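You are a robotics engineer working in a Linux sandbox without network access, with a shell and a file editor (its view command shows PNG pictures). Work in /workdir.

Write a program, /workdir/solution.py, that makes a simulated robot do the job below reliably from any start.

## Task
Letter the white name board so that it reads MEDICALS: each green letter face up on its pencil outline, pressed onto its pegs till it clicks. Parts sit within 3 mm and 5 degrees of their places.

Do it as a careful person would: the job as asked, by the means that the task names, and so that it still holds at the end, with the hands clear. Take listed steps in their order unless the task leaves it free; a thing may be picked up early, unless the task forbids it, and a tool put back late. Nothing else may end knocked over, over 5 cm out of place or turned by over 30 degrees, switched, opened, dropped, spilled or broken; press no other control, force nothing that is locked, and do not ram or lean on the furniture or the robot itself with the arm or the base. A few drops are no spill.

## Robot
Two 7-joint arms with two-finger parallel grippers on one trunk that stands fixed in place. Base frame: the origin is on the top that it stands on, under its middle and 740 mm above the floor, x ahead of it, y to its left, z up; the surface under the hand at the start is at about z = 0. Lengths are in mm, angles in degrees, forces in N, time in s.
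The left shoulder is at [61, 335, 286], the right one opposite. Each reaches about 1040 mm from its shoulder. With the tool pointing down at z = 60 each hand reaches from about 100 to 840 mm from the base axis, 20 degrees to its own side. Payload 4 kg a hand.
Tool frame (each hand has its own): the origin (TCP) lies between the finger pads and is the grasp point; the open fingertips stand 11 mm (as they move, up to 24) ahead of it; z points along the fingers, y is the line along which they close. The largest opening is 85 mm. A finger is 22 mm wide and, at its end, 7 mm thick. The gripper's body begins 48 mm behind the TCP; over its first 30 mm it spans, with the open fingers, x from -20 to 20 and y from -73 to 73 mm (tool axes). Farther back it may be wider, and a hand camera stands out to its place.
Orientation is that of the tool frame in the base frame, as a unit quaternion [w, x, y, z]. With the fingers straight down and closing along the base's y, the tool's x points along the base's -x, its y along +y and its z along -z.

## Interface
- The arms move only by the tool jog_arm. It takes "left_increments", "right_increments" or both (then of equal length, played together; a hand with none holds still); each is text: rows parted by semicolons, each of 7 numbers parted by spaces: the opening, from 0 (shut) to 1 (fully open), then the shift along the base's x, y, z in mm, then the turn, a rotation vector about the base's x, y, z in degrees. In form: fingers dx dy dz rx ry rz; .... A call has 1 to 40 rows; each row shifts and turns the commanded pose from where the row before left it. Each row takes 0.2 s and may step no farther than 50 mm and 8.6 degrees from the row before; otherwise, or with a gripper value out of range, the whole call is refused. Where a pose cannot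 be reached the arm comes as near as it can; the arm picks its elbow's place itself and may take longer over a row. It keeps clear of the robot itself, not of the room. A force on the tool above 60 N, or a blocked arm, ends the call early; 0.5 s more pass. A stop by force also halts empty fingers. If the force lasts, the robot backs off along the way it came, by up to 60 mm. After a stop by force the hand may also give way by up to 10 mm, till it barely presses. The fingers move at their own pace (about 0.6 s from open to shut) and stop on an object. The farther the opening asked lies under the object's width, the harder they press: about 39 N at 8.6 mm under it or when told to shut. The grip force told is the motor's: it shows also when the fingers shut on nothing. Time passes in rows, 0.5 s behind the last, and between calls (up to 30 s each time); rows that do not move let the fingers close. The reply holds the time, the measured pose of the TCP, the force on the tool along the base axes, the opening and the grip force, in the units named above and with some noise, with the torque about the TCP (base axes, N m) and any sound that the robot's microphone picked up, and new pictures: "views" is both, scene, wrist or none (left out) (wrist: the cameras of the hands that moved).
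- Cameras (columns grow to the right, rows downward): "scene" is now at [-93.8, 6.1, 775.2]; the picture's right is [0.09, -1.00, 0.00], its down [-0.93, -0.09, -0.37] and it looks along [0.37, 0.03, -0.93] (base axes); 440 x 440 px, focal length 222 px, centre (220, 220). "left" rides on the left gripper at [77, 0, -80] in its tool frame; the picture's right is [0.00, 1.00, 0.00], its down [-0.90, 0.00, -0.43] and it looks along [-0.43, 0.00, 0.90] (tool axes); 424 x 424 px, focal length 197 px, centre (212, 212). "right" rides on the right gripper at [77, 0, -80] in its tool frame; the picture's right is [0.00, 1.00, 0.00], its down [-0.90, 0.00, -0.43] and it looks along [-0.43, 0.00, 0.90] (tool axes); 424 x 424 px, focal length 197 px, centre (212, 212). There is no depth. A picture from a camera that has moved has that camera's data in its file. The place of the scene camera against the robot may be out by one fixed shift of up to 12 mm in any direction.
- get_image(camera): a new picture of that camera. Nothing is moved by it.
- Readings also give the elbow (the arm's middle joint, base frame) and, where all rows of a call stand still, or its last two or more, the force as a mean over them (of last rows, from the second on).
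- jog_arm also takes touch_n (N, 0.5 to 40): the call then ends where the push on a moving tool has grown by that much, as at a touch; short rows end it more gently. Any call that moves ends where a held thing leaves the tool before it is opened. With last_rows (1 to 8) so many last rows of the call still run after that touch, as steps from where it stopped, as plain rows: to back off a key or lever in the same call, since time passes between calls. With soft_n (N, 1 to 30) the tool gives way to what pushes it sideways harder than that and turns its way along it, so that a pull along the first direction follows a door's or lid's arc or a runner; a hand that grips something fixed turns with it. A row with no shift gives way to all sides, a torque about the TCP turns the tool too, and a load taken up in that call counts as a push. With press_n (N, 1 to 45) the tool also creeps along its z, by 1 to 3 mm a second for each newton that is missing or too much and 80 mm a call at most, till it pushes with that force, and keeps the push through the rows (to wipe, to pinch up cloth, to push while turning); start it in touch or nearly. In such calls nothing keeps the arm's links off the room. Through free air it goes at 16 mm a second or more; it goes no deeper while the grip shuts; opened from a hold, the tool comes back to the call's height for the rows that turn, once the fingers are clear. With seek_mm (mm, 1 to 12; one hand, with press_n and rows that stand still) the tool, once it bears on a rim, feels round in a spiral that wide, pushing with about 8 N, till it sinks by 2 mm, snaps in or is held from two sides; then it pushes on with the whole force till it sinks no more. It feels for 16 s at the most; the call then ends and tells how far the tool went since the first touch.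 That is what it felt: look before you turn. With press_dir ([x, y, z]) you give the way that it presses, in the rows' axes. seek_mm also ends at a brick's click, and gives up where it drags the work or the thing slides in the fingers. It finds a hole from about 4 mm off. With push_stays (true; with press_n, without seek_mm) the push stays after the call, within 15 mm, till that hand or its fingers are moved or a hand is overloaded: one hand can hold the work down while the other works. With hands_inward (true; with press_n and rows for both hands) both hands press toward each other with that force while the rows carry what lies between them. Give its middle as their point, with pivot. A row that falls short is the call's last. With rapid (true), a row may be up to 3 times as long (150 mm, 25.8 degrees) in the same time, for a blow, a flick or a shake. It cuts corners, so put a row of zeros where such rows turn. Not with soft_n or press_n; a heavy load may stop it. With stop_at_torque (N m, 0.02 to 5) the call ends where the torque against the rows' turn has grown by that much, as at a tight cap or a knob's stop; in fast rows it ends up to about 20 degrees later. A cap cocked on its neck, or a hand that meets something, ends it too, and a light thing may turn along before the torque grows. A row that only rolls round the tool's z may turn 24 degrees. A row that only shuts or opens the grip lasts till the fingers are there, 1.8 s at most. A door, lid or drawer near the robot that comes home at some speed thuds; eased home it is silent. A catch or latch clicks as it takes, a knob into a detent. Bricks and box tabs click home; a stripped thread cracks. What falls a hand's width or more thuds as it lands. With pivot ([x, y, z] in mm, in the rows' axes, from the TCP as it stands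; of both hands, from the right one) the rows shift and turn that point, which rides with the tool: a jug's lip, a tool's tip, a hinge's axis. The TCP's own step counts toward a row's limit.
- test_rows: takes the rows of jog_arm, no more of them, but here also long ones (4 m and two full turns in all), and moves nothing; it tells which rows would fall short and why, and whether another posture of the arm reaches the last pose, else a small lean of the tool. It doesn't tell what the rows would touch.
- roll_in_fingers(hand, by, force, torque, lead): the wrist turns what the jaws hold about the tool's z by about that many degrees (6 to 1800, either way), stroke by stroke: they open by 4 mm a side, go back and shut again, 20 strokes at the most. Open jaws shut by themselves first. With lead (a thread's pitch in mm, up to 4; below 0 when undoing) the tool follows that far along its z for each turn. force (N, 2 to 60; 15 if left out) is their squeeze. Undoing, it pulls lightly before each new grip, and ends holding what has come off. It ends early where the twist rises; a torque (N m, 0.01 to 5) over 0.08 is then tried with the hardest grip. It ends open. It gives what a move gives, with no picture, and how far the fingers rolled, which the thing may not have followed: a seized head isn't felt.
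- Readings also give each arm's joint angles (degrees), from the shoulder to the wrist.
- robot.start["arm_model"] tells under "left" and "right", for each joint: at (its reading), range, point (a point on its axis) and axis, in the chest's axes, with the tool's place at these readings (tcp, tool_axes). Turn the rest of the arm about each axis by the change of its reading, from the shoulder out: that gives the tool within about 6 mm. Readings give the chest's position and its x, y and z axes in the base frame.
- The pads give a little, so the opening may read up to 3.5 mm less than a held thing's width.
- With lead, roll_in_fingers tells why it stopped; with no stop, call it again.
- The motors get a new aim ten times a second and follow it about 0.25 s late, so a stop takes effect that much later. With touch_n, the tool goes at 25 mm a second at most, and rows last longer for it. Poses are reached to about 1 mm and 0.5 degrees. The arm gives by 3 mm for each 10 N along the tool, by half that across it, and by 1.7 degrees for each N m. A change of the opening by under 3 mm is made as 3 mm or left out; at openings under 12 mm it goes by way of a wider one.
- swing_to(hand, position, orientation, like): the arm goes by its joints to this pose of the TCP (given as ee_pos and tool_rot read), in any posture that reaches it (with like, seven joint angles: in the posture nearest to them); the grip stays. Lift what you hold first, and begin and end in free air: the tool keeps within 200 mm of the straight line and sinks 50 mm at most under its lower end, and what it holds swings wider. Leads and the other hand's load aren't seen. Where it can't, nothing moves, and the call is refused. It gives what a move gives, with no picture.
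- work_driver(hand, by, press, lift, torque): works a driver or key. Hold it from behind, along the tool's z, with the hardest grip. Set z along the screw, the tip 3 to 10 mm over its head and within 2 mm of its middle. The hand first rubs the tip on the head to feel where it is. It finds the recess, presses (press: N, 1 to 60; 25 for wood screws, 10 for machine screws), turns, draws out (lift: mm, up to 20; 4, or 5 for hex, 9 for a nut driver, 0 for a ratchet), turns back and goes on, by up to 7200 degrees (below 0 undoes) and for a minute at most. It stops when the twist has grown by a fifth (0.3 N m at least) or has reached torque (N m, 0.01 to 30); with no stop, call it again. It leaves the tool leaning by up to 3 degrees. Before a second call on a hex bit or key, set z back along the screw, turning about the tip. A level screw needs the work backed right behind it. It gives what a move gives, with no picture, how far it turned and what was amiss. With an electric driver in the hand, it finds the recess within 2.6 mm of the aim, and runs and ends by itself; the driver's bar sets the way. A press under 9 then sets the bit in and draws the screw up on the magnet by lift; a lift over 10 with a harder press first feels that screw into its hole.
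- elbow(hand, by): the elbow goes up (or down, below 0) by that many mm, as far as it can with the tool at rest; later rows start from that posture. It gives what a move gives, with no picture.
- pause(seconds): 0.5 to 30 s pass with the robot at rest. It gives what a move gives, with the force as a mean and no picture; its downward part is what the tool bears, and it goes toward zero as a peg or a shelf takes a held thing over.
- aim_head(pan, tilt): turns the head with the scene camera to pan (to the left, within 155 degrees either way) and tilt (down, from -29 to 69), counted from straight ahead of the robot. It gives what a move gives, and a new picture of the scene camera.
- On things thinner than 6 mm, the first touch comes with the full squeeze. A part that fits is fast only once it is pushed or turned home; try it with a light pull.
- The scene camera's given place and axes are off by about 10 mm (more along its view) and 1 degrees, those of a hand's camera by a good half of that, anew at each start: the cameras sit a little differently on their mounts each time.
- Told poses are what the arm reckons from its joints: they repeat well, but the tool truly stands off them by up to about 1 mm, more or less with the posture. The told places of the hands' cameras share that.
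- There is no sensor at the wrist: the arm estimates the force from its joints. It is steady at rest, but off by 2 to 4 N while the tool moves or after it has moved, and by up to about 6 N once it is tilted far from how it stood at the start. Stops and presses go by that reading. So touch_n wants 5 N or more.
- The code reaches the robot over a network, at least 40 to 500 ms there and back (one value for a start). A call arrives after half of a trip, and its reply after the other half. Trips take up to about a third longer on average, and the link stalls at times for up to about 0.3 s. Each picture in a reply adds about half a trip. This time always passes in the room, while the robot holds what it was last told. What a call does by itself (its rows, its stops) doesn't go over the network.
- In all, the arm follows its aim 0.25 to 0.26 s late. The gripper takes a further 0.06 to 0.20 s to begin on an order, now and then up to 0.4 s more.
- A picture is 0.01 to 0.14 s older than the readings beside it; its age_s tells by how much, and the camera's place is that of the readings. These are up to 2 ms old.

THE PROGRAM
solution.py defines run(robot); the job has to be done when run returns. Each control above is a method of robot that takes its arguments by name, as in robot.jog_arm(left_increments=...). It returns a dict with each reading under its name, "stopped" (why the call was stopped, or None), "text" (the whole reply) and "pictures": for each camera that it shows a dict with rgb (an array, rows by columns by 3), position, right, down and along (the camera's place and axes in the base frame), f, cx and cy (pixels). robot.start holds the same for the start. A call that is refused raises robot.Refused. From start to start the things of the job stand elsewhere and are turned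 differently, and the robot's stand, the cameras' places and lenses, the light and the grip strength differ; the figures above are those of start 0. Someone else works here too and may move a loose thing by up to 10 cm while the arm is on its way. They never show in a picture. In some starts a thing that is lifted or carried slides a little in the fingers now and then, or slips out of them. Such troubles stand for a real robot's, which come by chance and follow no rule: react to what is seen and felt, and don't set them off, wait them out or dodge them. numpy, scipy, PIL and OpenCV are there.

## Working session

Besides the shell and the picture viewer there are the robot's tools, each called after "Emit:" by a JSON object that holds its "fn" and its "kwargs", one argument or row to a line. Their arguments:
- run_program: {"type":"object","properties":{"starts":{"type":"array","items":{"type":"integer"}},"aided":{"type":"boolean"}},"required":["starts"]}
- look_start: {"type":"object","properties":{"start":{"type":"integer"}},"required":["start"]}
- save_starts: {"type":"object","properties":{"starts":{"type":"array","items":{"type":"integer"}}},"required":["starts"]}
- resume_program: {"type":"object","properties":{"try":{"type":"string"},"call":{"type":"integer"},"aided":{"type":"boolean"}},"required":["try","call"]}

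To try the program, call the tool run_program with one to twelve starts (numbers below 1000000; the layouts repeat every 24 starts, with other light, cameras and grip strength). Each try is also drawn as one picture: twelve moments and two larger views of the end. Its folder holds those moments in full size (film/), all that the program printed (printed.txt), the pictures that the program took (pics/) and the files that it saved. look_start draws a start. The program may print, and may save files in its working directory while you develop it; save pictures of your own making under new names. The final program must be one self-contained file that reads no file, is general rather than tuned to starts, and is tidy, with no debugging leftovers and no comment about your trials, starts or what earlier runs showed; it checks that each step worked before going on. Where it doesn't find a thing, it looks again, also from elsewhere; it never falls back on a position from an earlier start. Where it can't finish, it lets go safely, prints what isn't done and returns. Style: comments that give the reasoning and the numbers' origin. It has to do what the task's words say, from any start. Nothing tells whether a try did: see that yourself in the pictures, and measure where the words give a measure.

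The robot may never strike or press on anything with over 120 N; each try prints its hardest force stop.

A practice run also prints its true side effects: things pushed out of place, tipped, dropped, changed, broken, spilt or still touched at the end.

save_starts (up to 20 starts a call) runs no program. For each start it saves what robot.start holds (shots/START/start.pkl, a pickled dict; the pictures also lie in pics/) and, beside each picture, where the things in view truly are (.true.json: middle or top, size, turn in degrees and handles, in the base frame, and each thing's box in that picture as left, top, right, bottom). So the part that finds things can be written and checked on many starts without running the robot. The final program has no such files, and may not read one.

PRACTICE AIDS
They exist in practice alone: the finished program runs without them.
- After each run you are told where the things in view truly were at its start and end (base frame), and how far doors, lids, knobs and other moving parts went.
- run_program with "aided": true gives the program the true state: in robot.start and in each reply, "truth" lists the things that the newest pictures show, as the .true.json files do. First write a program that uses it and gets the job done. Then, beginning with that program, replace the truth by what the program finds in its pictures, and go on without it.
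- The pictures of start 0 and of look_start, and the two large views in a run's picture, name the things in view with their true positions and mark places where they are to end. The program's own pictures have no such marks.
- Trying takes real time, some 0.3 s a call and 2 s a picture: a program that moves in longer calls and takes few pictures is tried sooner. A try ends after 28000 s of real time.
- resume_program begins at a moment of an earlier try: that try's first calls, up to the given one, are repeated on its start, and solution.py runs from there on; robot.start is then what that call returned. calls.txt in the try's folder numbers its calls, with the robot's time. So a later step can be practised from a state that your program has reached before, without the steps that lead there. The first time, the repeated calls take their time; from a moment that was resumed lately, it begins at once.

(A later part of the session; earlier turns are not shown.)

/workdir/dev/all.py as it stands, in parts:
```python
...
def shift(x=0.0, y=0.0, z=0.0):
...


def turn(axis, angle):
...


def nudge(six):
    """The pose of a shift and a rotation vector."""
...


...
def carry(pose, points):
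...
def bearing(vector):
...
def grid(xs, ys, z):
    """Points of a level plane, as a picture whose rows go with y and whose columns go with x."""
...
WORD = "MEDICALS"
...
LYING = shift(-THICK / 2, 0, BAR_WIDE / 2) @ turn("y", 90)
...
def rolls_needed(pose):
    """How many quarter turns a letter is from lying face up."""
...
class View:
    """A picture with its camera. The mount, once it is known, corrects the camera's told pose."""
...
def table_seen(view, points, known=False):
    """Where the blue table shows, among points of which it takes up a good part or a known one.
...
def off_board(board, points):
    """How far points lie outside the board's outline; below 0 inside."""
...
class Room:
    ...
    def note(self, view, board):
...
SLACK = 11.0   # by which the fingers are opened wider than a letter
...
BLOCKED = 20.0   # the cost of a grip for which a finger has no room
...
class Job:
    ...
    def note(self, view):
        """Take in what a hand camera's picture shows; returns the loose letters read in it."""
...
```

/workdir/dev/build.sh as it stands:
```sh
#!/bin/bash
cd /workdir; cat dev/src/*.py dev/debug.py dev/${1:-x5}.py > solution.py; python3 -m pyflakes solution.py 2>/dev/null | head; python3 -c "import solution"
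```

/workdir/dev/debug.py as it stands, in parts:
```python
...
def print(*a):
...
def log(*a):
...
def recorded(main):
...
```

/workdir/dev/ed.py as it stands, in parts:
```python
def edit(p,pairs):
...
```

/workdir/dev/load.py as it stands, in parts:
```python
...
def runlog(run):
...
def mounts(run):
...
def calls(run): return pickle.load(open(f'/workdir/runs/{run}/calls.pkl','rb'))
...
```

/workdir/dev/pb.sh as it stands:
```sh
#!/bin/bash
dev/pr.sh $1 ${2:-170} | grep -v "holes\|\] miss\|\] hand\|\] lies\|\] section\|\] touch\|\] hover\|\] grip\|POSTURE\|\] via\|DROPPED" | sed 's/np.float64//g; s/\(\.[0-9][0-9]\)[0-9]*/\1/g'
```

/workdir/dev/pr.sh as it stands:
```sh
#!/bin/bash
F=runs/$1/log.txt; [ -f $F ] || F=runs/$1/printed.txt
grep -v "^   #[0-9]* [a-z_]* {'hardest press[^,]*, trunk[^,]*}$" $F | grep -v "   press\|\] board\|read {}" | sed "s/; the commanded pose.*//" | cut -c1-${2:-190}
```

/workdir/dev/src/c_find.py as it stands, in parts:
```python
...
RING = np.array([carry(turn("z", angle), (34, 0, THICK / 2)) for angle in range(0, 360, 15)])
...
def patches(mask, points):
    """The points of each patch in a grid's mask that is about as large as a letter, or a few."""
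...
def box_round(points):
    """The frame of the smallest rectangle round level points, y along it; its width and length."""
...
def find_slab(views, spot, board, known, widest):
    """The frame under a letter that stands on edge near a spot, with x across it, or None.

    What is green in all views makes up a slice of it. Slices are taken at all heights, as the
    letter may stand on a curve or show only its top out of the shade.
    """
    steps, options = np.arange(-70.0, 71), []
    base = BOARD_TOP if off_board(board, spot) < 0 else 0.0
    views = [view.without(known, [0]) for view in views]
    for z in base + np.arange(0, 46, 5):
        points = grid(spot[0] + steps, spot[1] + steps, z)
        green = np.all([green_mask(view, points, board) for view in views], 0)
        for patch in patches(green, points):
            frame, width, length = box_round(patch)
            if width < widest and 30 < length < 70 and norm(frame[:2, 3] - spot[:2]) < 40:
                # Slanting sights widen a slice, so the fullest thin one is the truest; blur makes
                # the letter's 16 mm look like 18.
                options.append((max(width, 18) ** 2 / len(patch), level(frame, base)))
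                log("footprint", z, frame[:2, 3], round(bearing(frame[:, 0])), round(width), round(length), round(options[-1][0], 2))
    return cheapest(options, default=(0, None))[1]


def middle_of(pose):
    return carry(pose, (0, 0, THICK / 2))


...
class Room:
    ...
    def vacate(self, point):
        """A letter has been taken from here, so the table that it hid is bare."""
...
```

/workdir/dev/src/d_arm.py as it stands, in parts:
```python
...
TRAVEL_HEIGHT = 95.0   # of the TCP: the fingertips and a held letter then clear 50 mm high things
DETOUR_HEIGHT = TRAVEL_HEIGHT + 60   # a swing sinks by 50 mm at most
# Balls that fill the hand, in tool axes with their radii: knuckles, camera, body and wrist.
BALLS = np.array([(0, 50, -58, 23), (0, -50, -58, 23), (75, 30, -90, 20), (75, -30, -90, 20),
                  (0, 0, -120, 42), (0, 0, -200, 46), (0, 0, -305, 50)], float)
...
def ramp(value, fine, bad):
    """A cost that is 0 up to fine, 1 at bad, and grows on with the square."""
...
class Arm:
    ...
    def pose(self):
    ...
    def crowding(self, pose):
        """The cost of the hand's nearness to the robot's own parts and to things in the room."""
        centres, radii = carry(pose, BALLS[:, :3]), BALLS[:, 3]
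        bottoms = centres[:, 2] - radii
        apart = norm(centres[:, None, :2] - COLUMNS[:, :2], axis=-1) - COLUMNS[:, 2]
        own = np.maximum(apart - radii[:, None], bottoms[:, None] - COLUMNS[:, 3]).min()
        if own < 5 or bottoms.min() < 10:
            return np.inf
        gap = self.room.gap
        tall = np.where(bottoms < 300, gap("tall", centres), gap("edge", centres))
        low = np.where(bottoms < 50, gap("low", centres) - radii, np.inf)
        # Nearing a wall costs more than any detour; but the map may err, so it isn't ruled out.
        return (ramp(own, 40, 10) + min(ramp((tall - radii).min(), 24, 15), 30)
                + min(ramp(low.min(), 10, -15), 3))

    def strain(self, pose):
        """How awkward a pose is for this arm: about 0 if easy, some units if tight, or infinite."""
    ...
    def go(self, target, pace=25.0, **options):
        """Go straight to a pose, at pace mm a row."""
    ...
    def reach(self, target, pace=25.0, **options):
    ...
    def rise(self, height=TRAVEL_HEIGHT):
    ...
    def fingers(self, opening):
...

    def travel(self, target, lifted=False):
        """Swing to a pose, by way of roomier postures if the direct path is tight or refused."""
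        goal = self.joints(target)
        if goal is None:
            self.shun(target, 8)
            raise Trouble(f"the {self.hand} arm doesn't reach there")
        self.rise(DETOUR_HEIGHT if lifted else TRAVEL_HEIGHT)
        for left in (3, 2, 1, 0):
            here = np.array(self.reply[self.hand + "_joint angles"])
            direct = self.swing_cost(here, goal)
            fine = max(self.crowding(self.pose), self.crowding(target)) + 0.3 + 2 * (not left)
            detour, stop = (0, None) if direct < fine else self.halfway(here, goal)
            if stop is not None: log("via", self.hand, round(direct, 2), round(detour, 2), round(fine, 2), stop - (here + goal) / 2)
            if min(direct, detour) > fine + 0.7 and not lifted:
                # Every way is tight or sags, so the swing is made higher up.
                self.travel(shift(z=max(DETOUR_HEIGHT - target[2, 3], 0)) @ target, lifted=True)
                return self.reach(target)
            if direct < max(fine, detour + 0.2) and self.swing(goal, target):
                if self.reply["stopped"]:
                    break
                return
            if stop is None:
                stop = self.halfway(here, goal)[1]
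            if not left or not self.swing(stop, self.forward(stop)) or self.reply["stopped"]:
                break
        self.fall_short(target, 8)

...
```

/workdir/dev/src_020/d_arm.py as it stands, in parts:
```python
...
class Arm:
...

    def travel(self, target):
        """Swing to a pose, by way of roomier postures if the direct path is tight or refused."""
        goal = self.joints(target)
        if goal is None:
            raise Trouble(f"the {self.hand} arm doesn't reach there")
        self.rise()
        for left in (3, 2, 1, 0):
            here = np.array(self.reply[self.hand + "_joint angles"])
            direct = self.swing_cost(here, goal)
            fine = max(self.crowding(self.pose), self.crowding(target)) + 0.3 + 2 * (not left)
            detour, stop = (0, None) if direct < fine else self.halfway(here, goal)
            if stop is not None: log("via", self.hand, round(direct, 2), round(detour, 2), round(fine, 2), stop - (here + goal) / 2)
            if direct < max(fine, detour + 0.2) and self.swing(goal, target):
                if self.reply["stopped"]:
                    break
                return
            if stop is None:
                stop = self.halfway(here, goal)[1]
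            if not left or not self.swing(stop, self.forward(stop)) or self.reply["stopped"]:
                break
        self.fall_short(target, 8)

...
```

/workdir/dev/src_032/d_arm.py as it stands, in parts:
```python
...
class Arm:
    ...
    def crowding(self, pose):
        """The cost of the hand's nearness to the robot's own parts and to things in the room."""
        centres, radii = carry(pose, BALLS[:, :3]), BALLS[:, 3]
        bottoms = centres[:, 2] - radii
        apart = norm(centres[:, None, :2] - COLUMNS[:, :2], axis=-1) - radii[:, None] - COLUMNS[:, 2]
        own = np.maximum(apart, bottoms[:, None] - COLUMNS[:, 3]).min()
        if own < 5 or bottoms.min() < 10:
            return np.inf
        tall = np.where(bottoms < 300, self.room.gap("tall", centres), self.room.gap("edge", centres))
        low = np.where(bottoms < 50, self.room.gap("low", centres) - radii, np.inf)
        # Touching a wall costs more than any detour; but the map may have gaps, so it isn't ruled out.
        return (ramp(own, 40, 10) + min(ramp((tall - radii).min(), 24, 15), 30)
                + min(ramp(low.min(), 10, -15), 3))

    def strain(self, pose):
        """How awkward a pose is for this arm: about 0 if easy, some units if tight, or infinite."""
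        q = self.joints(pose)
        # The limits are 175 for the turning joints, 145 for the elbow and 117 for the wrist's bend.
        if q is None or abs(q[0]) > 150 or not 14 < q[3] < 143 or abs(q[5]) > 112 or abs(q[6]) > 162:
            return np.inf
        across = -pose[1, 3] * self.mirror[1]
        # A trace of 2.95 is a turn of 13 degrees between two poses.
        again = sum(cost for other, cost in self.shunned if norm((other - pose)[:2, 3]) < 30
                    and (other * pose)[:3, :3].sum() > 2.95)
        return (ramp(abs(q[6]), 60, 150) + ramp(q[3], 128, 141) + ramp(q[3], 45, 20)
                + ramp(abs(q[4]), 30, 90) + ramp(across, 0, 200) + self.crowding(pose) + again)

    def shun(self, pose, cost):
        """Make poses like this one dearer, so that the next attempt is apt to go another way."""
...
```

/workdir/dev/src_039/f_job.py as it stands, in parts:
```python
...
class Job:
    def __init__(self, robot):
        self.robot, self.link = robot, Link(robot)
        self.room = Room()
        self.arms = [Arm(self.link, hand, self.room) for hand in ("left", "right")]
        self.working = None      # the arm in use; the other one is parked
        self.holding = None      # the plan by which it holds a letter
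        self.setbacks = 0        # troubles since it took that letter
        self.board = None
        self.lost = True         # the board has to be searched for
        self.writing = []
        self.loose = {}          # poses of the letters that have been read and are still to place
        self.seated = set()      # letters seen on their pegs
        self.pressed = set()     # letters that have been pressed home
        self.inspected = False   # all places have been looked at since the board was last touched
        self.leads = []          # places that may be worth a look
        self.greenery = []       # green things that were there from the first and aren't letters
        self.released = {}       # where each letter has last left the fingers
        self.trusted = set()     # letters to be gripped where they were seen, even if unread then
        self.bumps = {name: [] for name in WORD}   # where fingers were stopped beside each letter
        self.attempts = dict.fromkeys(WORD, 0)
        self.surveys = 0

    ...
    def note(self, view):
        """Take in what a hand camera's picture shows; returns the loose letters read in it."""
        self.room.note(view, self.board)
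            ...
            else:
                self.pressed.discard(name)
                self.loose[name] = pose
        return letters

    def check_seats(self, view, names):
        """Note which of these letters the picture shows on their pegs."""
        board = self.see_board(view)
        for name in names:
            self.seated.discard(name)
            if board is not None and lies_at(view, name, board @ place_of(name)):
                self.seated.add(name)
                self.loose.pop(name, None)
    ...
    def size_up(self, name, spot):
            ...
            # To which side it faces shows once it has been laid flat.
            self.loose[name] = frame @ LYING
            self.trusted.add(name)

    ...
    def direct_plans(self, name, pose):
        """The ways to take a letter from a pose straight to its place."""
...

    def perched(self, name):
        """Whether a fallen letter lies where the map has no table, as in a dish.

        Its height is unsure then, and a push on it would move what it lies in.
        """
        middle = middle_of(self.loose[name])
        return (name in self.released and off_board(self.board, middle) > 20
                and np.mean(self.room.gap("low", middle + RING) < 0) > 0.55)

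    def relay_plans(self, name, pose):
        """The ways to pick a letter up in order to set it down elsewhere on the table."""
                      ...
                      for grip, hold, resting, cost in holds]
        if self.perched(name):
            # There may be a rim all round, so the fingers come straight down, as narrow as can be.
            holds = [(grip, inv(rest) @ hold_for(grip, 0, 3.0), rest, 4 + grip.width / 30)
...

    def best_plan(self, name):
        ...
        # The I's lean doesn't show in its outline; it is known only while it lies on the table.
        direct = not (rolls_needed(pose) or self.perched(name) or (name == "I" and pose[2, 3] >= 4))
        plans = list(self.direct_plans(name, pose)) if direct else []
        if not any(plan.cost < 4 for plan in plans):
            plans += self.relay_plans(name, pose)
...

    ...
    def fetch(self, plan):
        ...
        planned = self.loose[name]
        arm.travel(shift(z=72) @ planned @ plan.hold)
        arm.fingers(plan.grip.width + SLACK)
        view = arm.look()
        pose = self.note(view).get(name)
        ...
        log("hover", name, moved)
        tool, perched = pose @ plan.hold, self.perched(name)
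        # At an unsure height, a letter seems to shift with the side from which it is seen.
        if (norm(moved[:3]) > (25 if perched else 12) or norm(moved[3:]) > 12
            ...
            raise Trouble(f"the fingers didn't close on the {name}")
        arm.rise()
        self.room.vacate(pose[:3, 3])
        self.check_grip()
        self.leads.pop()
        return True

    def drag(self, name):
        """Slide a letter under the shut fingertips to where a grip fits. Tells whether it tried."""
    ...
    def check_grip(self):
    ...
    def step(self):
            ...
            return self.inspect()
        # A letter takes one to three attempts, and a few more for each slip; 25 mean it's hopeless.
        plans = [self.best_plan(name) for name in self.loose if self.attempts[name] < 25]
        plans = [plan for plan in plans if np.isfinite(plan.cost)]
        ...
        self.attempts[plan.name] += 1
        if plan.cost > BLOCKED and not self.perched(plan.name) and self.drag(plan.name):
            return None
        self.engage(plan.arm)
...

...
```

```bash
cd /workdir; python3 dev/cl.py 040_start324 286 298 | cut -c1-175; dev/pb.sh 040_start324 130 | grep -B9 -A3 "#295"; python3 dev/cl.py 040_start329 220 230 | cut -c1-175;  dev/pb.sh 040_start329 130 | grep -B7 -A3 "#227"; grep -h "hardest" runs/040_start324/log.txt | tail -1 | cut -c1-200; tail -3 runs/040_start324/printed.txt | cut -c1-200
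```

```text
286 jog_arm right [246.1, 37.0, 42.5] z [ 0.  0. -1.] y [1.   0.06 0.  ] w 54.0 F [0.9, -1.8, 10.5] None 
287 jog_arm right [246.1, 37.1, 42.4] z [-0.  0. -1.] y [ 1.    0.06 -0.  ] w 54.0 F [0.5, -3.1, 15.0] None 
288 jog_arm right [246.1, 37.1, 42.2] z [-0.  0. -1.] y [ 1.    0.06 -0.  ] w 54.0 F [0.0, -4.1, 19.3] None 
289 jog_arm right [245.8, 36.9, 41.1] z [ 0. -0. -1.] y [ 1.    0.06 -0.  ] w 54.0 F [-0.1, -4.5, 19.8] None 
290 jog_arm right [245.8, 36.9, 41.1] z [ 0. -0. -1.] y [ 1.    0.06 -0.  ] w 54.0 F [2.6, 0.9, 0.9] None 
291 jog_arm right [245.8, 37.0, 41.1] z [ 0. -0. -1.] y [ 1.    0.07 -0.  ] w 60.0 F [2.3, 0.6, 0.9] None 
292 jog_arm right [246.0, 36.4, 95.0] z [ 0. -0. -1.] y [1.   0.07 0.  ] w 60.0 F [2.2, -0.9, -0.3] None 
293 get_image {'camera': 'right'}
294 swing_to right [419.7, -330.2, 469.9] z [ 0.21  0.   -0.98] y [-0. -1. -0.] w 60.0 F [1.3, 1.0, -0.9] [ 420. -330.  470.] 
295 swing_to left [694.1, 162.9, 181.2] z [ 0.28  0.18 -0.94] y [-0.82  0.55 -0.14] w 85.2 F [0.4, 0.6, 0.2] [713. 116.  98.] stopped (left hand): the force on the tool passed
296 swing_to left [710.8, 114.1, 98.1] z [ 0.51  0.34 -0.79] y [-0.55  0.83 -0.  ] w 85.2 F [1.6, 1.2, -2.9] [711. 114.  98.] 
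297 jog_arm left [710.7, 114.5, 98.1] z [ 0.51  0.34 -0.79] y [-0.55  0.83 -0.  ] w 65.2 F [2.1, 0.8, -3.2] None 
298 get_image {'camera': 'left'}
   #255 jog_arm {'heard': 'snap'}
[259 t556] PLAN A right 6.49 Grip(x=(2.21), y=(-3.82), heading=210, width=np.float6
[262 t562] read {'A': ([341.8, 75.4, 0.0], 0)}
[265 t570] spot [400.   0.   0.] -240.00
[270 t579] down [ 0.01 -0.01 -0.03 -0.3   0.2   0.09]
[272 t583] PLAN A right 0.07 Grip(x=-9, y=0, heading=0, width=54, pressing=0) True tilt 0
[275 t593] read {'A': ([399.4, 0.6, 0.0], 0)}
   #289 jog_arm {'heard': 'snap'}
[293 t624] PLAN I left 13.21 Grip(x=0, y=0, heading=180, width=54, pressing=inf) False tilt -70
   #295 swing_to {'stopped': 'stopped (left hand): the force on the tool passed its limit at 60 N (the readings are from after the
Trouble: the left hand didn't get where it was sent
[295 t633] PLAN I left 13.44 Grip(x=0, y=0, heading=180, width=54, pressing=inf) False tilt -52
[298 t637] read {'I': ([709.4, 112.0, 6.2], 90)}
220 get_image {'camera': 'right'}
221 jog_arm right [691.1, -114.6, 50.6] z [ 0.5  -0.07 -0.86] y [0.16 0.99 0.01] w 65.0 F [1.3, -0.5, -1.0] None stopped in row 13 (right hand): the force on the tool changed 
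222 jog_arm right [691.4, -115.3, 96.3] z [ 0.5  -0.07 -0.86] y [0.16 0.99 0.01] w 65.0 F [1.0, 0.2, 0.3] None 
223 swing_to right [653.2, -161.1, 159.2] z [ 0.2   0.06 -0.98] y [ 0.28 -0.96 -0.  ] w 65.0 F [1.0, -0.7, 0.9] [ 653. -161.  159.] 
224 jog_arm right [653.2, -161.1, 159.1] z [ 0.2   0.06 -0.98] y [ 0.28 -0.96 -0.  ] w 84.7 F [1.0, -0.8, 1.0] None 
225 get_image {'camera': 'right'}
226 swing_to right [683.5, -134.9, 99.9] z [ 0.14  0.52 -0.84] y [ 0.98 -0.22  0.02] w 80.2 F [-51.5, -25.9, 1.9] [ 699. -120.  101.] 
227 jog_arm right [686.7, -135.2, 102.6] z [ 0.16  0.53 -0.83] y [ 0.97 -0.22  0.04] w 74.9 F [-1.2, -1.3, 1.2] None stopped in row 1 (right hand): the force on the tool passe
228 get_image {'camera': 'right'}
229 jog_arm right [691.5, -128.3, 68.1] z [ 0.11  0.53 -0.84] y [ 0.98 -0.17  0.02] w 27.4 F [0.5, 0.3, 1.0] None stopped in row 9 (right hand): the force on the tool changed 
230 jog_arm right [690.9, -128.9, 93.6] z [ 0.1   0.52 -0.85] y [ 0.98 -0.18  0.01] w 27.0 F [-2.6, -1.5, -1.5] None 
   #205 jog_arm {'heard': 'snap'}
[209 t444] PLAN I right 7.74 Grip(x=0, y=0, heading=0, width=54, pressing=inf) False tilt 60
[216 t460] read {'I': ([708.8, -116.0, 6.2], 90)}
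[216 t460] PLAN I right 8.43 Grip(x=0, y=0, heading=0, width=54, pressing=inf) False tilt 60
Trouble: the right hand didn't get where it was sent
[225 t483] read {'I': ([692.1, -114.1, 6.2], 90)}
[225 t483] PLAN I right 24.77 Grip(x=0, y=0, heading=90, width=16.0, pressing=inf) False tilt 0
   #227 jog_arm {'stopped': 'stopped in row 1 (right hand): the force on the tool passed its limit at 60 N (the readings are from 
[228 t490] read {'I': ([690.1, -113.1, 6.2], 90)}
Trouble: the right hand didn't get where it was sent
[238 t515] read {'I': ([708.8, -116.4, 6.2], 90)}
The board reads MEDICALS. | troubles 9 ["didn't get where it was sent", 'e right hand lost its letter', 'he left hand lost its letter', 't be made out in the fingers']
```

```bash
cd /workdir; cat > dev/t61.py <<'E'
exec(open('/workdir/dev/load.py').read())
import ast
def table_share(view,point):
    steps=np.arange(-150,151,4.0); points=grid(steps,steps,0); out=norm(points,axis=-1)
    return table_seen(view,points+point)[(out>30)&(out<42)].mean()
R=[]
for d in sorted(glob.glob('runs/03[3-9]_*')+glob.glob('runs/040_*')):
    run=os.path.basename(d)
    try: C=calls(run); M=mounts(run); L=runlog(run)
    except Exception as e: continue
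    b=re.findall(r'calibrated \w+ \[[^\]]*\] \[([^\]]*)\]',L)
    if not b: continue
    board=nudge(np.array(b[0].split(),float))
    for i,txt in re.findall(r'\[(\d+) t\d+\] read (\{.+\})',L):
        i=int(i); n,kw,r=C[i]
        if n!='get_image' or kw['camera'] not in M: continue
        v=View(r,kw['camera'],M[kw['camera']])
        for name,(p,l) in ast.literal_eval(txt).items():
            p=np.array([p[0],p[1],8.0])
            if off_board(board,p)>20: R.append((table_share(v,p),run,i,name,p[:2].round().tolist()))
R.sort(); print(len(R), np.percentile([r[0] for r in R],[1,5,10,50]).round(2))
from collections import defaultdict
G=defaultdict(list)
for r in R:
    if r[0]<0.5: G[(r[1],r[3],round(r[4][0]/40),round(r[4][1]/40))].append((round(float(r[0]),2),r[2],r[4]))
for k,v in G.items(): print(k[:2],len(v),v[0],v[-1][:2])
E
python3 dev/t61.py
```

```text
1664 [0.   0.   0.45 0.96]
('033_start246', 'D') 1 (0.0, 11, [522.0, 201.0]) (0.0, 11)
('033_start247', 'D') 1 (0.0, 11, [463.0, -72.0]) (0.0, 11)
('033_start248', 'A') 1 (0.0, 11, [680.0, 379.0]) (0.0, 11)
('033_start248', 'S') 1 (0.0, 11, [770.0, 444.0]) (0.0, 11)
('033_start250', 'A') 1 (0.0, 11, [758.0, 468.0]) (0.0, 11)
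('033_start250', 'C') 1 (0.0, 11, [688.0, 415.0]) (0.0, 11)
('034_start103', 'D') 1 (0.0, 11, [463.0, -71.0]) (0.0, 11)
('036_start300', 'I') 2 (0.0, 11, [489.0, -49.0]) (0.0, 63)
('036_start304', 'D') 1 (0.0, 11, [506.0, 243.0]) (0.0, 11)
('036_start304', 'S') 1 (0.0, 11, [427.0, 286.0]) (0.0, 11)
('036_start305', 'I') 6 (0.0, 75, [623.0, -30.0]) (0.0, 288)
('036_start305', 'A') 1 (0.0, 104, [357.0, 95.0]) (0.0, 104)
('036_start305', 'I') 2 (0.0, 321, [597.0, -92.0]) (0.0, 343)
('036_start305', 'I') 6 (0.0, 354, [577.0, -88.0]) (0.0, 446)
('036_start305', 'I') 3 (0.0, 360, [583.0, -114.0]) (0.0, 383)
('036_start305', 'I') 1 (0.0, 395, [569.0, -103.0]) (0.0, 395)
('036_start305', 'I') 6 (0.0, 469, [530.0, -51.0]) (0.01, 514)
('036_start307', 'I') 1 (0.0, 77, [414.0, 24.0]) (0.0, 77)
('036_start307', 'I') 2 (0.0, 217, [541.0, 34.0]) (0.02, 220)
('036_start307', 'I') 5 (0.0, 230, [543.0, 13.0]) (0.0, 309)
('036_start307', 'I') 1 (0.0, 402, [476.0, -58.0]) (0.0, 402)
('036_start307', 'I') 2 (0.0, 437, [480.0, -90.0]) (0.0, 440)
('036_start307', 'I') 5 (0.0, 516, [449.0, -124.0]) (0.03, 651)
('036_start307', 'I') 3 (0.0, 525, [459.0, -98.0]) (0.0, 534)
('036_start309', 'I') 1 (0.0, 11, [503.0, 20.0]) (0.0, 11)
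('036_start310', 'A') 2 (0.0, 11, [487.0, -206.0]) (0.0, 128)
('036_start310', 'I') 1 (0.0, 128, [491.0, -58.0]) (0.0, 128)
('036_start311', 'D') 1 (0.0, 11, [519.0, 257.0]) (0.0, 11)
('036_start311', 'L') 1 (0.0, 11, [430.0, 273.0]) (0.0, 11)
('037_start305', 'A') 1 (0.0, 63, [358.0, 96.0]) (0.0, 63)
('037_start305', 'I') 1 (0.0, 188, [622.0, -26.0]) (0.0, 188)
('037_start305', 'I') 1 (0.0, 192, [617.0, -36.0]) (0.0, 192)
('038_start307', 'I') 2 (0.0, 70, [547.0, 38.0]) (0.0, 74)
('039_start413', 'I') 1 (0.0, 11, [417.0, 10.0]) (0.0, 11)
('039_start414', 'D') 1 (0.0, 11, [524.0, 200.0]) (0.0, 11)
('039_start415', 'D') 1 (0.0, 11, [463.0, -70.0]) (0.0, 11)
('039_start416', 'A') 1 (0.0, 11, [679.0, 378.0]) (0.0, 11)
('039_start416', 'S') 1 (0.0, 11, [769.0, 443.0]) (0.0, 11)
('039_start417', 'A') 1 (0.0, 11, [444.0, -75.0]) (0.0, 11)
('039_start418', 'A') 1 (0.0, 11, [758.0, 468.0]) (0.0, 11)
('039_start418', 'C') 1 (0.0, 11, [689.0, 415.0]) (0.0, 11)
('040_start324', 'M') 1 (0.0, 20, [396.0, -129.0]) (0.0, 20)
('040_start328', 'D') 1 (0.0, 11, [507.0, 243.0]) (0.0, 11)
('040_start328', 'S') 1 (0.0, 11, [428.0, 286.0]) (0.0, 11)
('040_start329', 'A') 1 (0.0, 11, [357.0, 96.0]) (0.0, 11)
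('040_start329', 'I') 1 (0.0, 11, [431.0, -23.0]) (0.0, 11)
('040_start331', 'I') 1 (0.0, 62, [414.0, 20.0]) (0.0, 62)
('040_start331', 'I') 7 (0.0, 139, [516.0, 0.0]) (0.01, 313)
('040_start331', 'I') 2 (0.0, 320, [498.0, 28.0]) (0.0, 347)
('040_start331', 'I') 4 (0.0, 326, [500.0, 17.0]) (0.0, 355)
('040_start331', 'I') 6 (0.0, 460, [488.0, -61.0]) (0.0, 587)
('040_start331', 'I') 1 (0.0, 533, [502.0, -75.0]) (0.0, 533)
('040_start331', 'I') 1 (0.0, 550, [488.0, -58.0]) (0.0, 550)
('040_start332', 'L') 1 (0.0, 11, [462.0, 66.0]) (0.0, 11)
('040_start332', 'M') 1 (0.0, 44, [407.0, -202.0]) (0.0, 44)
('040_start333', 'I') 1 (0.0, 11, [504.0, 20.0]) (0.0, 11)
('040_start333', 'S') 1 (0.0, 11, [436.0, 200.0]) (0.0, 11)
('040_start334', 'A') 1 (0.0, 11, [487.0, -205.0]) (0.0, 11)
('040_start334', 'I') 1 (0.0, 11, [482.0, -82.0]) (0.0, 11)
('040_start335', 'D') 1 (0.0, 11, [517.0, 257.0]) (0.0, 11)
('040_start335', 'L') 1 (0.0, 11, [427.0, 273.0]) (0.0, 11)
('040_start335', 'C') 2 (0.0, 248, [635.0, 136.0]) (0.02, 204)
('039_start411', 'D') 1 (0.01, 11, [510.0, -100.0]) (0.01, 11)
('036_start307', 'I') 2 (0.01, 321, [521.0, -25.0]) (0.01, 331)
('036_start303', 'L') 1 (0.04, 11, [444.0, 51.0]) (0.04, 11)
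('039_start414', 'E') 1 (0.07, 11, [522.0, 45.0]) (0.07, 11)
('040_start324', 'I') 1 (0.1, 20, [500.0, -36.0]) (0.1, 20)
('036_start302', 'A') 1 (0.13, 125, [507.0, -76.0]) (0.13, 125)
('033_start242', 'E') 2 (0.15, 125, [400.0, -118.0]) (0.23, 11)
('039_start409', 'A') 1 (0.15, 11, [500.0, 105.0]) (0.15, 11)
('039_start410', 'E') 2 (0.16, 125, [400.0, -119.0]) (0.36, 11)
('039_start414', 'S') 1 (0.17, 11, [449.0, 155.0]) (0.17, 11)
('040_start334', 'A') 2 (0.19, 47, [410.0, -170.0]) (0.19, 47)
('040_start335', 'C') 1 (0.19, 11, [493.0, 168.0]) (0.19, 11)
('036_start309', 'S') 1 (0.2, 11, [435.0, 199.0]) (0.2, 11)
('036_start306', 'S') 1 (0.22, 11, [426.0, 91.0]) (0.22, 11)
('040_start326', 'A') 2 (0.22, 127, [507.0, -73.0]) (0.42, 11)
('033_start245', 'I') 1 (0.23, 11, [416.0, 9.0]) (0.23, 11)
('033_start246', 'E') 1 (0.23, 11, [521.0, 46.0]) (0.23, 11)
('034_start103', 'S') 1 (0.24, 11, [352.0, 3.0]) (0.24, 11)
('040_start327', 'E') 1 (0.25, 79, [475.0, -20.0]) (0.25, 79)
('040_start329', 'M') 1 (0.26, 156, [256.0, 206.0]) (0.26, 156)
('033_start243', 'D') 1 (0.27, 77, [504.0, -104.0]) (0.27, 77)
('033_start249', 'A') 1 (0.29, 11, [444.0, -77.0]) (0.29, 11)
('039_start413', 'A') 1 (0.29, 11, [369.0, 112.0]) (0.29, 11)
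('040_start330', 'S') 1 (0.29, 11, [426.0, 92.0]) (0.29, 11)
('036_start307', 'M') 1 (0.29, 77, [322.0, 79.0]) (0.29, 77)
('033_start240', 'M') 1 (0.3, 11, [404.0, -131.0]) (0.3, 11)
('039_start419', 'M') 1 (0.3, 11, [409.0, 176.0]) (0.3, 11)
('034_start240', 'M') 1 (0.31, 11, [404.0, -131.0]) (0.31, 11)
('036_start303', 'E') 1 (0.31, 11, [520.0, -107.0]) (0.31, 11)
('033_start243', 'D') 1 (0.33, 11, [511.0, -99.0]) (0.33, 11)
('033_start246', 'S') 1 (0.33, 11, [447.0, 155.0]) (0.33, 11)
('036_start304', 'M') 1 (0.35, 11, [417.0, 157.0]) (0.35, 11)
('039_start411', 'A') 1 (0.35, 11, [461.0, 26.0]) (0.35, 11)
('033_start241', 'A') 1 (0.36, 11, [498.0, 103.0]) (0.36, 11)
('039_start417', 'D') 1 (0.36, 11, [372.0, 67.0]) (0.36, 11)
('040_start333', 'M') 1 (0.36, 11, [456.0, 106.0]) (0.36, 11)
('036_start301', 'A') 1 (0.38, 42, [351.0, 124.0]) (0.38, 42)
('040_start325', 'A') 1 (0.39, 42, [350.0, 124.0]) (0.39, 42)
('036_start309', 'M') 1 (0.41, 11, [455.0, 105.0]) (0.41, 11)
('036_start311', 'C') 1 (0.41, 11, [495.0, 168.0]) (0.41, 11)
('036_start311', 'M') 1 (0.41, 20, [439.0, 92.0]) (0.41, 20)
('040_start328', 'M') 1 (0.41, 11, [418.0, 157.0]) (0.41, 11)
('033_start245', 'A') 1 (0.41, 11, [369.0, 110.0]) (0.41, 11)
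('036_start302', 'E') 1 (0.41, 11, [504.0, -155.0]) (0.41, 11)
('040_start331', 'A') 1 (0.41, 11, [369.0, -50.0]) (0.41, 11)
('040_start335', 'M') 1 (0.41, 20, [440.0, 88.0]) (0.41, 20)
('034_start103', 'A') 1 (0.42, 11, [379.0, -85.0]) (0.42, 11)
('039_start408', 'M') 1 (0.43, 11, [403.0, -134.0]) (0.43, 11)
('033_start241', 'E') 1 (0.44, 11, [420.0, 12.0]) (0.44, 11)
('036_start311', 'I') 1 (0.44, 20, [290.0, -143.0]) (0.44, 20)
('040_start333', 'I') 1 (0.44, 40, [503.0, 22.0]) (0.44, 40)
('036_start303', 'D') 1 (0.46, 475, [614.0, 87.0]) (0.46, 475)
('033_start247', 'E') 1 (0.46, 87, [376.0, -176.0]) (0.46, 87)
('039_start415', 'S') 1 (0.47, 11, [352.0, 4.0]) (0.47, 11)
('040_start326', 'I') 1 (0.47, 11, [442.0, -166.0]) (0.47, 11)
('036_start310', 'I') 1 (0.47, 11, [483.0, -83.0]) (0.47, 11)
('033_start251', 'M') 1 (0.49, 11, [410.0, 175.0]) (0.49, 11)
('040_start329', 'I') 1 (0.49, 238, [709.0, -116.0]) (0.49, 238)
('033_start241', 'E') 1 (0.49, 40, [421.0, 13.0]) (0.49, 40)
```

```bash
cd /workdir; grep -n "perched\|attempts\|\.travel(" dev/src/*.py | cut -c1-150; python3 - <<'E'
exec(open('/workdir/dev/ed.py').read())
edit('c_find.py',[
('''        for patch in patches(green, points):
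            frame, width, length = box_round(patch)
''','''        # Glare in a hollow, or the gap between two strokes, can cut a slice in two.
        bridged = cv2.morphologyEx(green.astype(np.uint8), cv2.MORPH_CLOSE, np.ones((15, 15)))
        for patch in patches(green, points) + patches(bridged, points):
            frame, width, length = box_round(patch)
'''),
('''def middle_of(pose):
''','''def on_table(view, pose):
    """Whether table shows round a letter. Things beside it hide up to half; a dish hides all."""
    around = grid(*[np.arange(-150, 151, 4.0)] * 2, 0)
    ring = np.abs(norm(around, axis=-1) - 36) < 6
    return table_seen(view, around + middle_of(pose))[ring].mean() > 0.15


def middle_of(pose):
'''),
])
edit('f_job.py',[
('''        self.bumps = {name''','''        self.perched = set()     # fallen letters that lie in or on something, such as a dish
        self.bumps = {name'''),
('''        self.attempts = dict.fromkeys(WORD, 0)
''','''        self.attempts = dict.fromkeys(WORD, 0)   # at each letter, since it was last lifted
'''),
('''                self.pressed.discard(name)
                self.loose[name] = pose
        return letters
''','''                self.pressed.discard(name)
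                self.note_loose(view, name, pose)
        return letters

    def note_loose(self, view, name, pose):
        self.loose[name] = pose
        self.perched.discard(name)
        if (name in self.released and off_board(self.board, middle_of(pose)) > 20
                and not on_table(view, pose)):
            self.perched.add(name)
'''),
('''            self.loose[name] = frame @ LYING
''','''            self.note_loose(views[-1], name, frame @ LYING)
'''),
('''    def perched(self, name):
        """Whether a fallen letter lies where the map has no table, as in a dish.

        Its height is unsure then, and a push on it would move what it lies in.
        """
        middle = middle_of(self.loose[name])
        return (name in self.released and off_board(self.board, middle) > 20
                and np.mean(self.room.gap("low", middle + RING) < 0) > 0.55)

''',''),
('''        if self.perched(name):
''','''        if name in self.perched:
'''),
('''        direct = not (rolls_needed(pose) or self.perched(name) or (name == "I" and pose[2, 3] >= 4))
''','''        unsure = name in self.perched or (name == "I" and pose[2, 3] >= 4)
'''),
('''        plans = list(self.direct_plans(name, pose)) if direct else []
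''','''        plans = [] if unsure or rolls_needed(pose) else list(self.direct_plans(name, pose))
'''),
('''        arm.travel(shift(z=72) @ planned @ plan.hold)
        arm.fingers(plan.grip.width + SLACK)
''','''        arm.rise()
        arm.fingers(plan.grip.width + SLACK)
        arm.travel(shift(z=72) @ planned @ plan.hold)
'''),
('''        tool, perched = pose @ plan.hold, self.perched(name)
''','''        tool, perched = pose @ plan.hold, name in self.perched
'''),
('''        self.room.vacate(pose[:3, 3])
        self.check_grip()
        self.leads.pop()
''','''        if not perched:
            self.room.vacate(pose[:3, 3])
        self.check_grip()
        self.leads.pop()
        self.perched.discard(name)
        self.attempts[name] = 0
'''),
('''        # A letter takes one to three attempts, and a few more for each slip; 25 mean it's hopeless.
''','''        # A letter that is wedged in may take many different grips; 25 in a row mean it's hopeless.
'''),
('''        if plan.cost > BLOCKED and not self.perched(plan.name) and self.drag(plan.name):
''','''        # A push on a perched letter would move what it lies in.
        if plan.cost > BLOCKED and plan.name not in self.perched and self.drag(plan.name):
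'''),
])
edit('d_arm.py',[
('''        gap = self.room.gap
        tall = np.where(bottoms < 300, gap("tall", centres), gap("edge", centres))
        low = np.where(bottoms < 50, gap("low", centres) - radii, np.inf)
        # Nearing a wall costs more than any detour; but the map may err, so it isn't ruled out.
        return (ramp(own, 40, 10) + min(ramp((tall - radii).min(), 24, 15), 30)
                + min(ramp(low.min(), 10, -15), 3))
''','''        low = np.where(bottoms < 50, self.room.gap("low", centres) - radii, np.inf)
        # Nearing a wall costs more than any detour; but the map may err, so it isn't ruled out.
        return (ramp(own, 40, 10) + min(ramp(self.wall_gap(pose), WALL_MARGIN, 15), 30)
                + min(ramp(low.min(), 10, -15), 3))

    def wall_gap(self, pose):
        """How far the hand is from the nearest wall or tall thing."""
        centres, radii, gap = carry(pose, BALLS[:, :3]), BALLS[:, 3], self.room.gap
        under = centres[:, 2] - radii < 300   # the things on the table are lower than that
        return (np.where(under, gap("tall", centres), gap("edge", centres)) - radii).min()

    def off_wall(self, pose):
        """The pose moved 60 mm away from a wall, or None if there is no need or no way to."""
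        if self.wall_gap(pose) > WALL_MARGIN:
            return None
        poses = [shift(*carry(turn("z", angle), (60, 0, 0))) @ pose for angle in range(0, 360, 30)]
        poses = [other for other in poses if np.isfinite(self.strain(other))]
        return max(poses, key=self.wall_gap, default=None)
'''),
('''# Balls that fill the hand''','''WALL_MARGIN = 24.0   # a cell of the map, and what the hand may stand out of its model
# Balls that fill the hand'''),
('''    def travel(self, target, lifted=False):
        """Swing to a pose, by way of roomier postures if the direct path is tight or refused."""
''','''    def travel(self, target):
        """Go to a pose in free air. A swing can't stop at a touch, so none comes near a wall."""
        self.rise()
        start, end = self.off_wall(self.pose), self.off_wall(target)
        if start is not None or end is not None: log("off wall", start is not None, end is not None, round(self.wall_gap(self.pose)), round(self.wall_gap(target)))
        if start is not None:
            self.go(start, pace=10)
        self.swing_round(target if end is None else end)
        if end is not None:
            self.reach(target, pace=5, touch_n=8)

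    def swing_round(self, target, lifted=False):
        """Swing to a pose, by way of roomier postures if the direct path is tight or refused."""
'''),
('''        self.rise(DETOUR_HEIGHT if lifted else TRAVEL_HEIGHT)
        for left''','''        if lifted:
            self.rise(DETOUR_HEIGHT)
        for left'''),
('''                self.travel(shift(z=max(DETOUR_HEIGHT - target[2, 3], 0)) @ target, lifted=True)
''','''                self.swing_round(shift(z=max(DETOUR_HEIGHT - target[2, 3], 0)) @ target, True)
'''),
])
E
dev/final.sh; cat >> dev/t60.py <<'E'
    print('slab', None if (f:=find_slab(views,spot,board,{},32)) is None else (f[:3,3],bearing(f[:,0])))
E
python3 - <<'E'
s=open('/workdir/dev/t60.py').read().split('\n')
l=s.pop(-2); i=[k for k,x in enumerate(s) if x.startswith('Image.from')][0]; s.insert(i,l); open('/workdir/dev/t60.py','w').write('\n'.join(s))
E
python3 dev/t60.py | grep slab
```

```text
dev/src/d_arm.py:249:                self.travel(shift(z=max(DETOUR_HEIGHT - target[2, 3], 0)) @ target, lifted=True)
dev/src/d_arm.py:282:            self.travel(max(poses, key=lambda pose: min(self.room.gap("edge", pose[:3, 3]), 130)))
dev/src/f_job.py:25:        self.attempts = dict.fromkeys(WORD, 0)
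dev/src/f_job.py:111:        arm.travel(pose)
dev/src/f_job.py:296:    def perched(self, name):
dev/src/f_job.py:320:        if self.perched(name):
dev/src/f_job.py:331:        direct = not (rolls_needed(pose) or self.perched(name) or (name == "I" and pose[2, 3] >= 4))
dev/src/f_job.py:370:        arm.travel(shift(z=72) @ planned @ plan.hold)
dev/src/f_job.py:395:        tool, perched = pose @ plan.hold, self.perched(name)
dev/src/f_job.py:397:        if (norm(moved[:3]) > (25 if perched else 12) or norm(moved[3:]) > 12
dev/src/f_job.py:406:        if perched:
dev/src/f_job.py:447:        arm.travel(shift(z=72) @ tool)
dev/src/f_job.py:491:            arm.travel(shift(z=72) @ spot @ self.holding.hold)
dev/src/f_job.py:546:                arm.travel(shift(z=54) @ home)
dev/src/f_job.py:557:        arm.travel(shift(z=54) @ self.board @ seat @ self.holding.hold)
dev/src/f_job.py:594:        arm.travel(shift(z=45) @ tool)
dev/src/f_job.py:651:        # A letter takes one to three attempts, and a few more for each slip; 25 mean it's hopeless.
dev/src/f_job.py:652:        plans = [self.best_plan(name) for name in self.loose if self.attempts[name] < 25]
dev/src/f_job.py:665:        self.attempts[plan.name] += 1
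dev/src/f_job.py:666:        if plan.cost > BLOCKED and not self.perched(plan.name) and self.drag(plan.name):
slab (array([523.58,  65.13,   0.  ]), np.float64(12.994616508483887))
slab (array([523.83,  65.37,   0.  ]), np.float64(11.309932708740236))
slab (array([523.81,  65.35,   0.  ]), np.float64(12.528807640075684))
```

```bash
cd /workdir; dev/pb.sh 040_start331 130 | grep "PLAN\|snap\|DROP" | head -24 | cut -c1-60; grep -n "35[0-9]\.[0-9] s" runs/040_start331/calls.txt
```

```text
[13 t43] PLAN A left 0.09 Grip(x=-9, y=0, heading=0, width=5
   #30 jog_arm {'heard': 'snap'}
[34 t85] PLAN S left 0.55 Grip(x=0, y=0, heading=0, width=54
   #51 jog_arm {'heard': 'snap'}
[62 t154] PLAN I right 0.08 Grip(x=0, y=0, heading=0, width=
[65 t166] PLAN M right 1.13 Grip(x=0, y=0, heading=90, width
   #84 jog_arm {'heard': 'snap'}
[88 t214] PLAN E right 1.66 Grip(x=-2, y=0, heading=180, wid
   DROP at [305.4, 4.7, 95.7]
[99 t257] PLAN C right 0.39 Grip(x=2.5, y=0, heading=180, wi
[105 t273] PLAN E right 1.29 Grip(x=-2, y=0, heading=180, wi
   #122 jog_arm {'heard': 'snap'}
[126 t315] PLAN I right 2.57 Grip(x=0, y=0, heading=0, width
   DROP at [516.6, 2.2, 106.6]
[139 t353] PLAN I right 0.04 Grip(x=0, y=0, heading=0, width
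[142 t358] PLAN I left 0.61 Grip(x=0, y=0, heading=0, width=
[161 t410] PLAN C right 0.0 Grip(x=2.5, y=0, heading=180, wi
   #177 jog_arm {'heard': 'snap'}
[184 t460] PLAN I left 0.48 Grip(x=0, y=0, heading=0, width=
[190 t469] PLAN D left 2.34 Grip(x=-7, y=0, heading=0, width
   #206 jog_arm {'heard': 'snap'}
[210 t509] PLAN L left 3.07 Grip(x=-9, y=0, heading=180, wid
   DROP at [176.3, -98.3, 95.6]
[221 t550] PLAN L left 4.71 Grip(x=(-0.00), y=(0.00), headin
141:141 351.0 s swing_to
142:142 353.3 s jog_arm
143:143 353.6 s get_image
144:144 356.3 s swing_to
145:145 358.4 s jog_arm
146:146 358.8 s get_image
518:518 1354.7 s swing_to
519:519 1355.1 s get_image
520:520 1357.8 s swing_to
521:521 1358.2 s get_image
```

```bash
cd /workdir; cat > dev/res.sh <<'E'
#!/bin/bash
# res.sh RUN SEATED NAME RELX RELY ATX ATY
cd /workdir
python3 - <<P
import pickle
c=pickle.load(open('runs/$1/calls.pkl','rb')); pickle.dump(c[0][2],open('dev/first.pkl','wb'))
P
cat > dev/x7.py <<P
_survey = Job.survey
def survey(self):
    if self.surveys == 0:
        first = pickle.load(open('/workdir/dev/first.pkl', 'rb'))
        for camera in first['pictures']: self.room.note(View(first, camera), None)
        self.seated = set('$2'); self.pressed = set('$2')
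    _survey(self)
    if self.surveys == 1:
        self.released['$3'] = np.array([$4, $5, 10.0])
        self.greenery = [g for g in self.greenery if norm(g - ($6, $7, 10)) > 50]
Job.survey = survey
run = recorded(run)
P
dev/build.sh x7
E
chmod +x dev/res.sh; dev/pb.sh 040_start331 130 | grep "PLAN\|snap\|DROP" | sed -n 24,36p | cut -c1-60; grep " 6[67][0-9]\.[0-9] s" runs/040_start331/calls.txt; dev/res.sh 040_start331 MEDCALS I 516 2 520 5
```

```text
[221 t550] PLAN L left 4.71 Grip(x=(-0.00), y=(0.00), headin
[235 t579] PLAN L left 0.22 Grip(x=-9, y=0, heading=0, width
   DROP at [163.6, -103.3, 95.2]
[246 t606] PLAN L left 2.97 Grip(x=-9, y=0, heading=0, width
   #263 jog_arm {'heard': 'snap'}
[276 t672] PLAN I right 9.31 Grip(x=0, y=0, heading=0, width
[294 t730] PLAN I right 6.57 Grip(x=0, y=0, heading=270, wid
[302 t757] PLAN I right 26.78 Grip(x=(0.0), y=(0.0), heading
[310 t786] PLAN I right 11.0 Grip(x=0, y=0, heading=0, width
[313 t792] PLAN I left 7.6 Grip(x=0, y=0, heading=0, width=5
[320 t808] PLAN I left 7.7 Grip(x=0, y=0, heading=0, width=5
[326 t821] PLAN I left 6.28 Grip(x=(0.0), y=(0.0), heading=9
[338 t850] PLAN I left 7.14 Grip(x=0, y=0, heading=0, width=
281 666.0 s swing_to
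282 666.4 s get_image
283 672.3 s swing_to
284 672.7 s get_image
285 677.5 s swing_to
```

Emit:
{"fn": "resume_program", "kwargs": {
  "try": "040_start331",
  "call": 284
}}

```text
start 331: the program ran to its end; ended at 814 s after 59 calls; force stops 0; side effects: none; picture: runs/041_start331/film.png
truly, at the start (base frame, mm): name board middle [179.0, 25.0, 13.0], turned -90.0 degrees; letter m middle [322.0, 78.0, 8.0], turned -85.0 degrees; letter e middle [343.0, -145.0, 8.0], turned 11.0 degrees; letter d middle [259.0, 345.0, 8.0], turned 31.0 degrees; letter i middle [407.0, 27.0, 7.0], turned -32.0 degrees; letter c middle [336.0, -242.0, 8.0], turned -109.0 degrees; letter a middle [368.0, -51.0, 8.0], turned -84.0 degrees; letter l middle [333.0, 278.0, 8.0], turned 176.0 degrees; letter s middle [430.0, 163.0, 8.0], turned -161.0 degrees; insulating tape middle [560.0, -140.0, 10.0], turned 90.0 degrees; spring clamp middle [570.0, 231.0, 12.0], turned -110.0 degrees; steel parts dish middle [540.0, 30.0, 21.0], turned 90.0 degrees; duct tape middle [540.0, 430.0, 24.0], turned 90.0 degrees; cross screwdriver middle [248.0, -355.0, 15.0], turned -180.0 degrees; name slat middle [368.0, -490.0, 6.0], turned -90.0 degrees; leaflet middle [532.0, -580.0, 133.0], turned -90.0 degrees
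truly, at the end (base frame, mm): name board middle [179.0, 25.0, 13.0], turned -90.0 degrees; letter m middle [158.0, 194.0, 26.0], turned -90.0 degrees; letter e middle [159.0, 136.0, 26.0], turned -90.0 degrees; letter d middle [159.0, 83.0, 26.0], turned -90.0 degrees; letter i middle [159.0, 42.0, 26.0], turned -90.0 degrees; letter c middle [159.0, 2.0, 26.0], turned -90.0 degrees; letter a middle [159.0, -52.0, 26.0], turned -90.0 degrees; letter l middle [159.0, -104.0, 26.0], turned -90.0 degrees; letter s middle [159.0, -150.0, 26.0], turned 90.0 degrees
The board reads MEDICALS. | troubles 0 []
```

```bash
cd /workdir; dev/pb.sh 041_start331 150 | grep -v BOARD | tail -16; dev/build.sh x6
```

```text
[6 t682] leads [[583.0, -133.0], [549.0, 8.0], [514.0, -40.0], [162.0, -572.0]]
[13 t703] calibrated right [ 3.15 -0.15 -9.5  -0.13  0.15 -0.09] [179.39  25.3   18.     0.     0.   -89.61] 0.21
[19 t724] read {'I': ([516.4, 0.9, 0.0], 0)}
[19 t724] PLAN I right 4.43 Grip(x=(0.0), y=(0.0), heading=270, width=(12.54), pressing=inf) False tilt 0
[26 t745] spot [425. -25.   0.] 80.0
[31 t756] down [ 0.2   0.3   0.4  -0.18 -0.28  0.04]
[33 t760] PLAN I right 0.04 Grip(x=0, y=0, heading=0, width=54, pressing=0) True tilt 0
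[36 t767] read {'I': ([424.2, -23.8, 0.0], 0)}
   #49 jog_arm {'heard': 'snap'}
The board reads MEDICALS.
```

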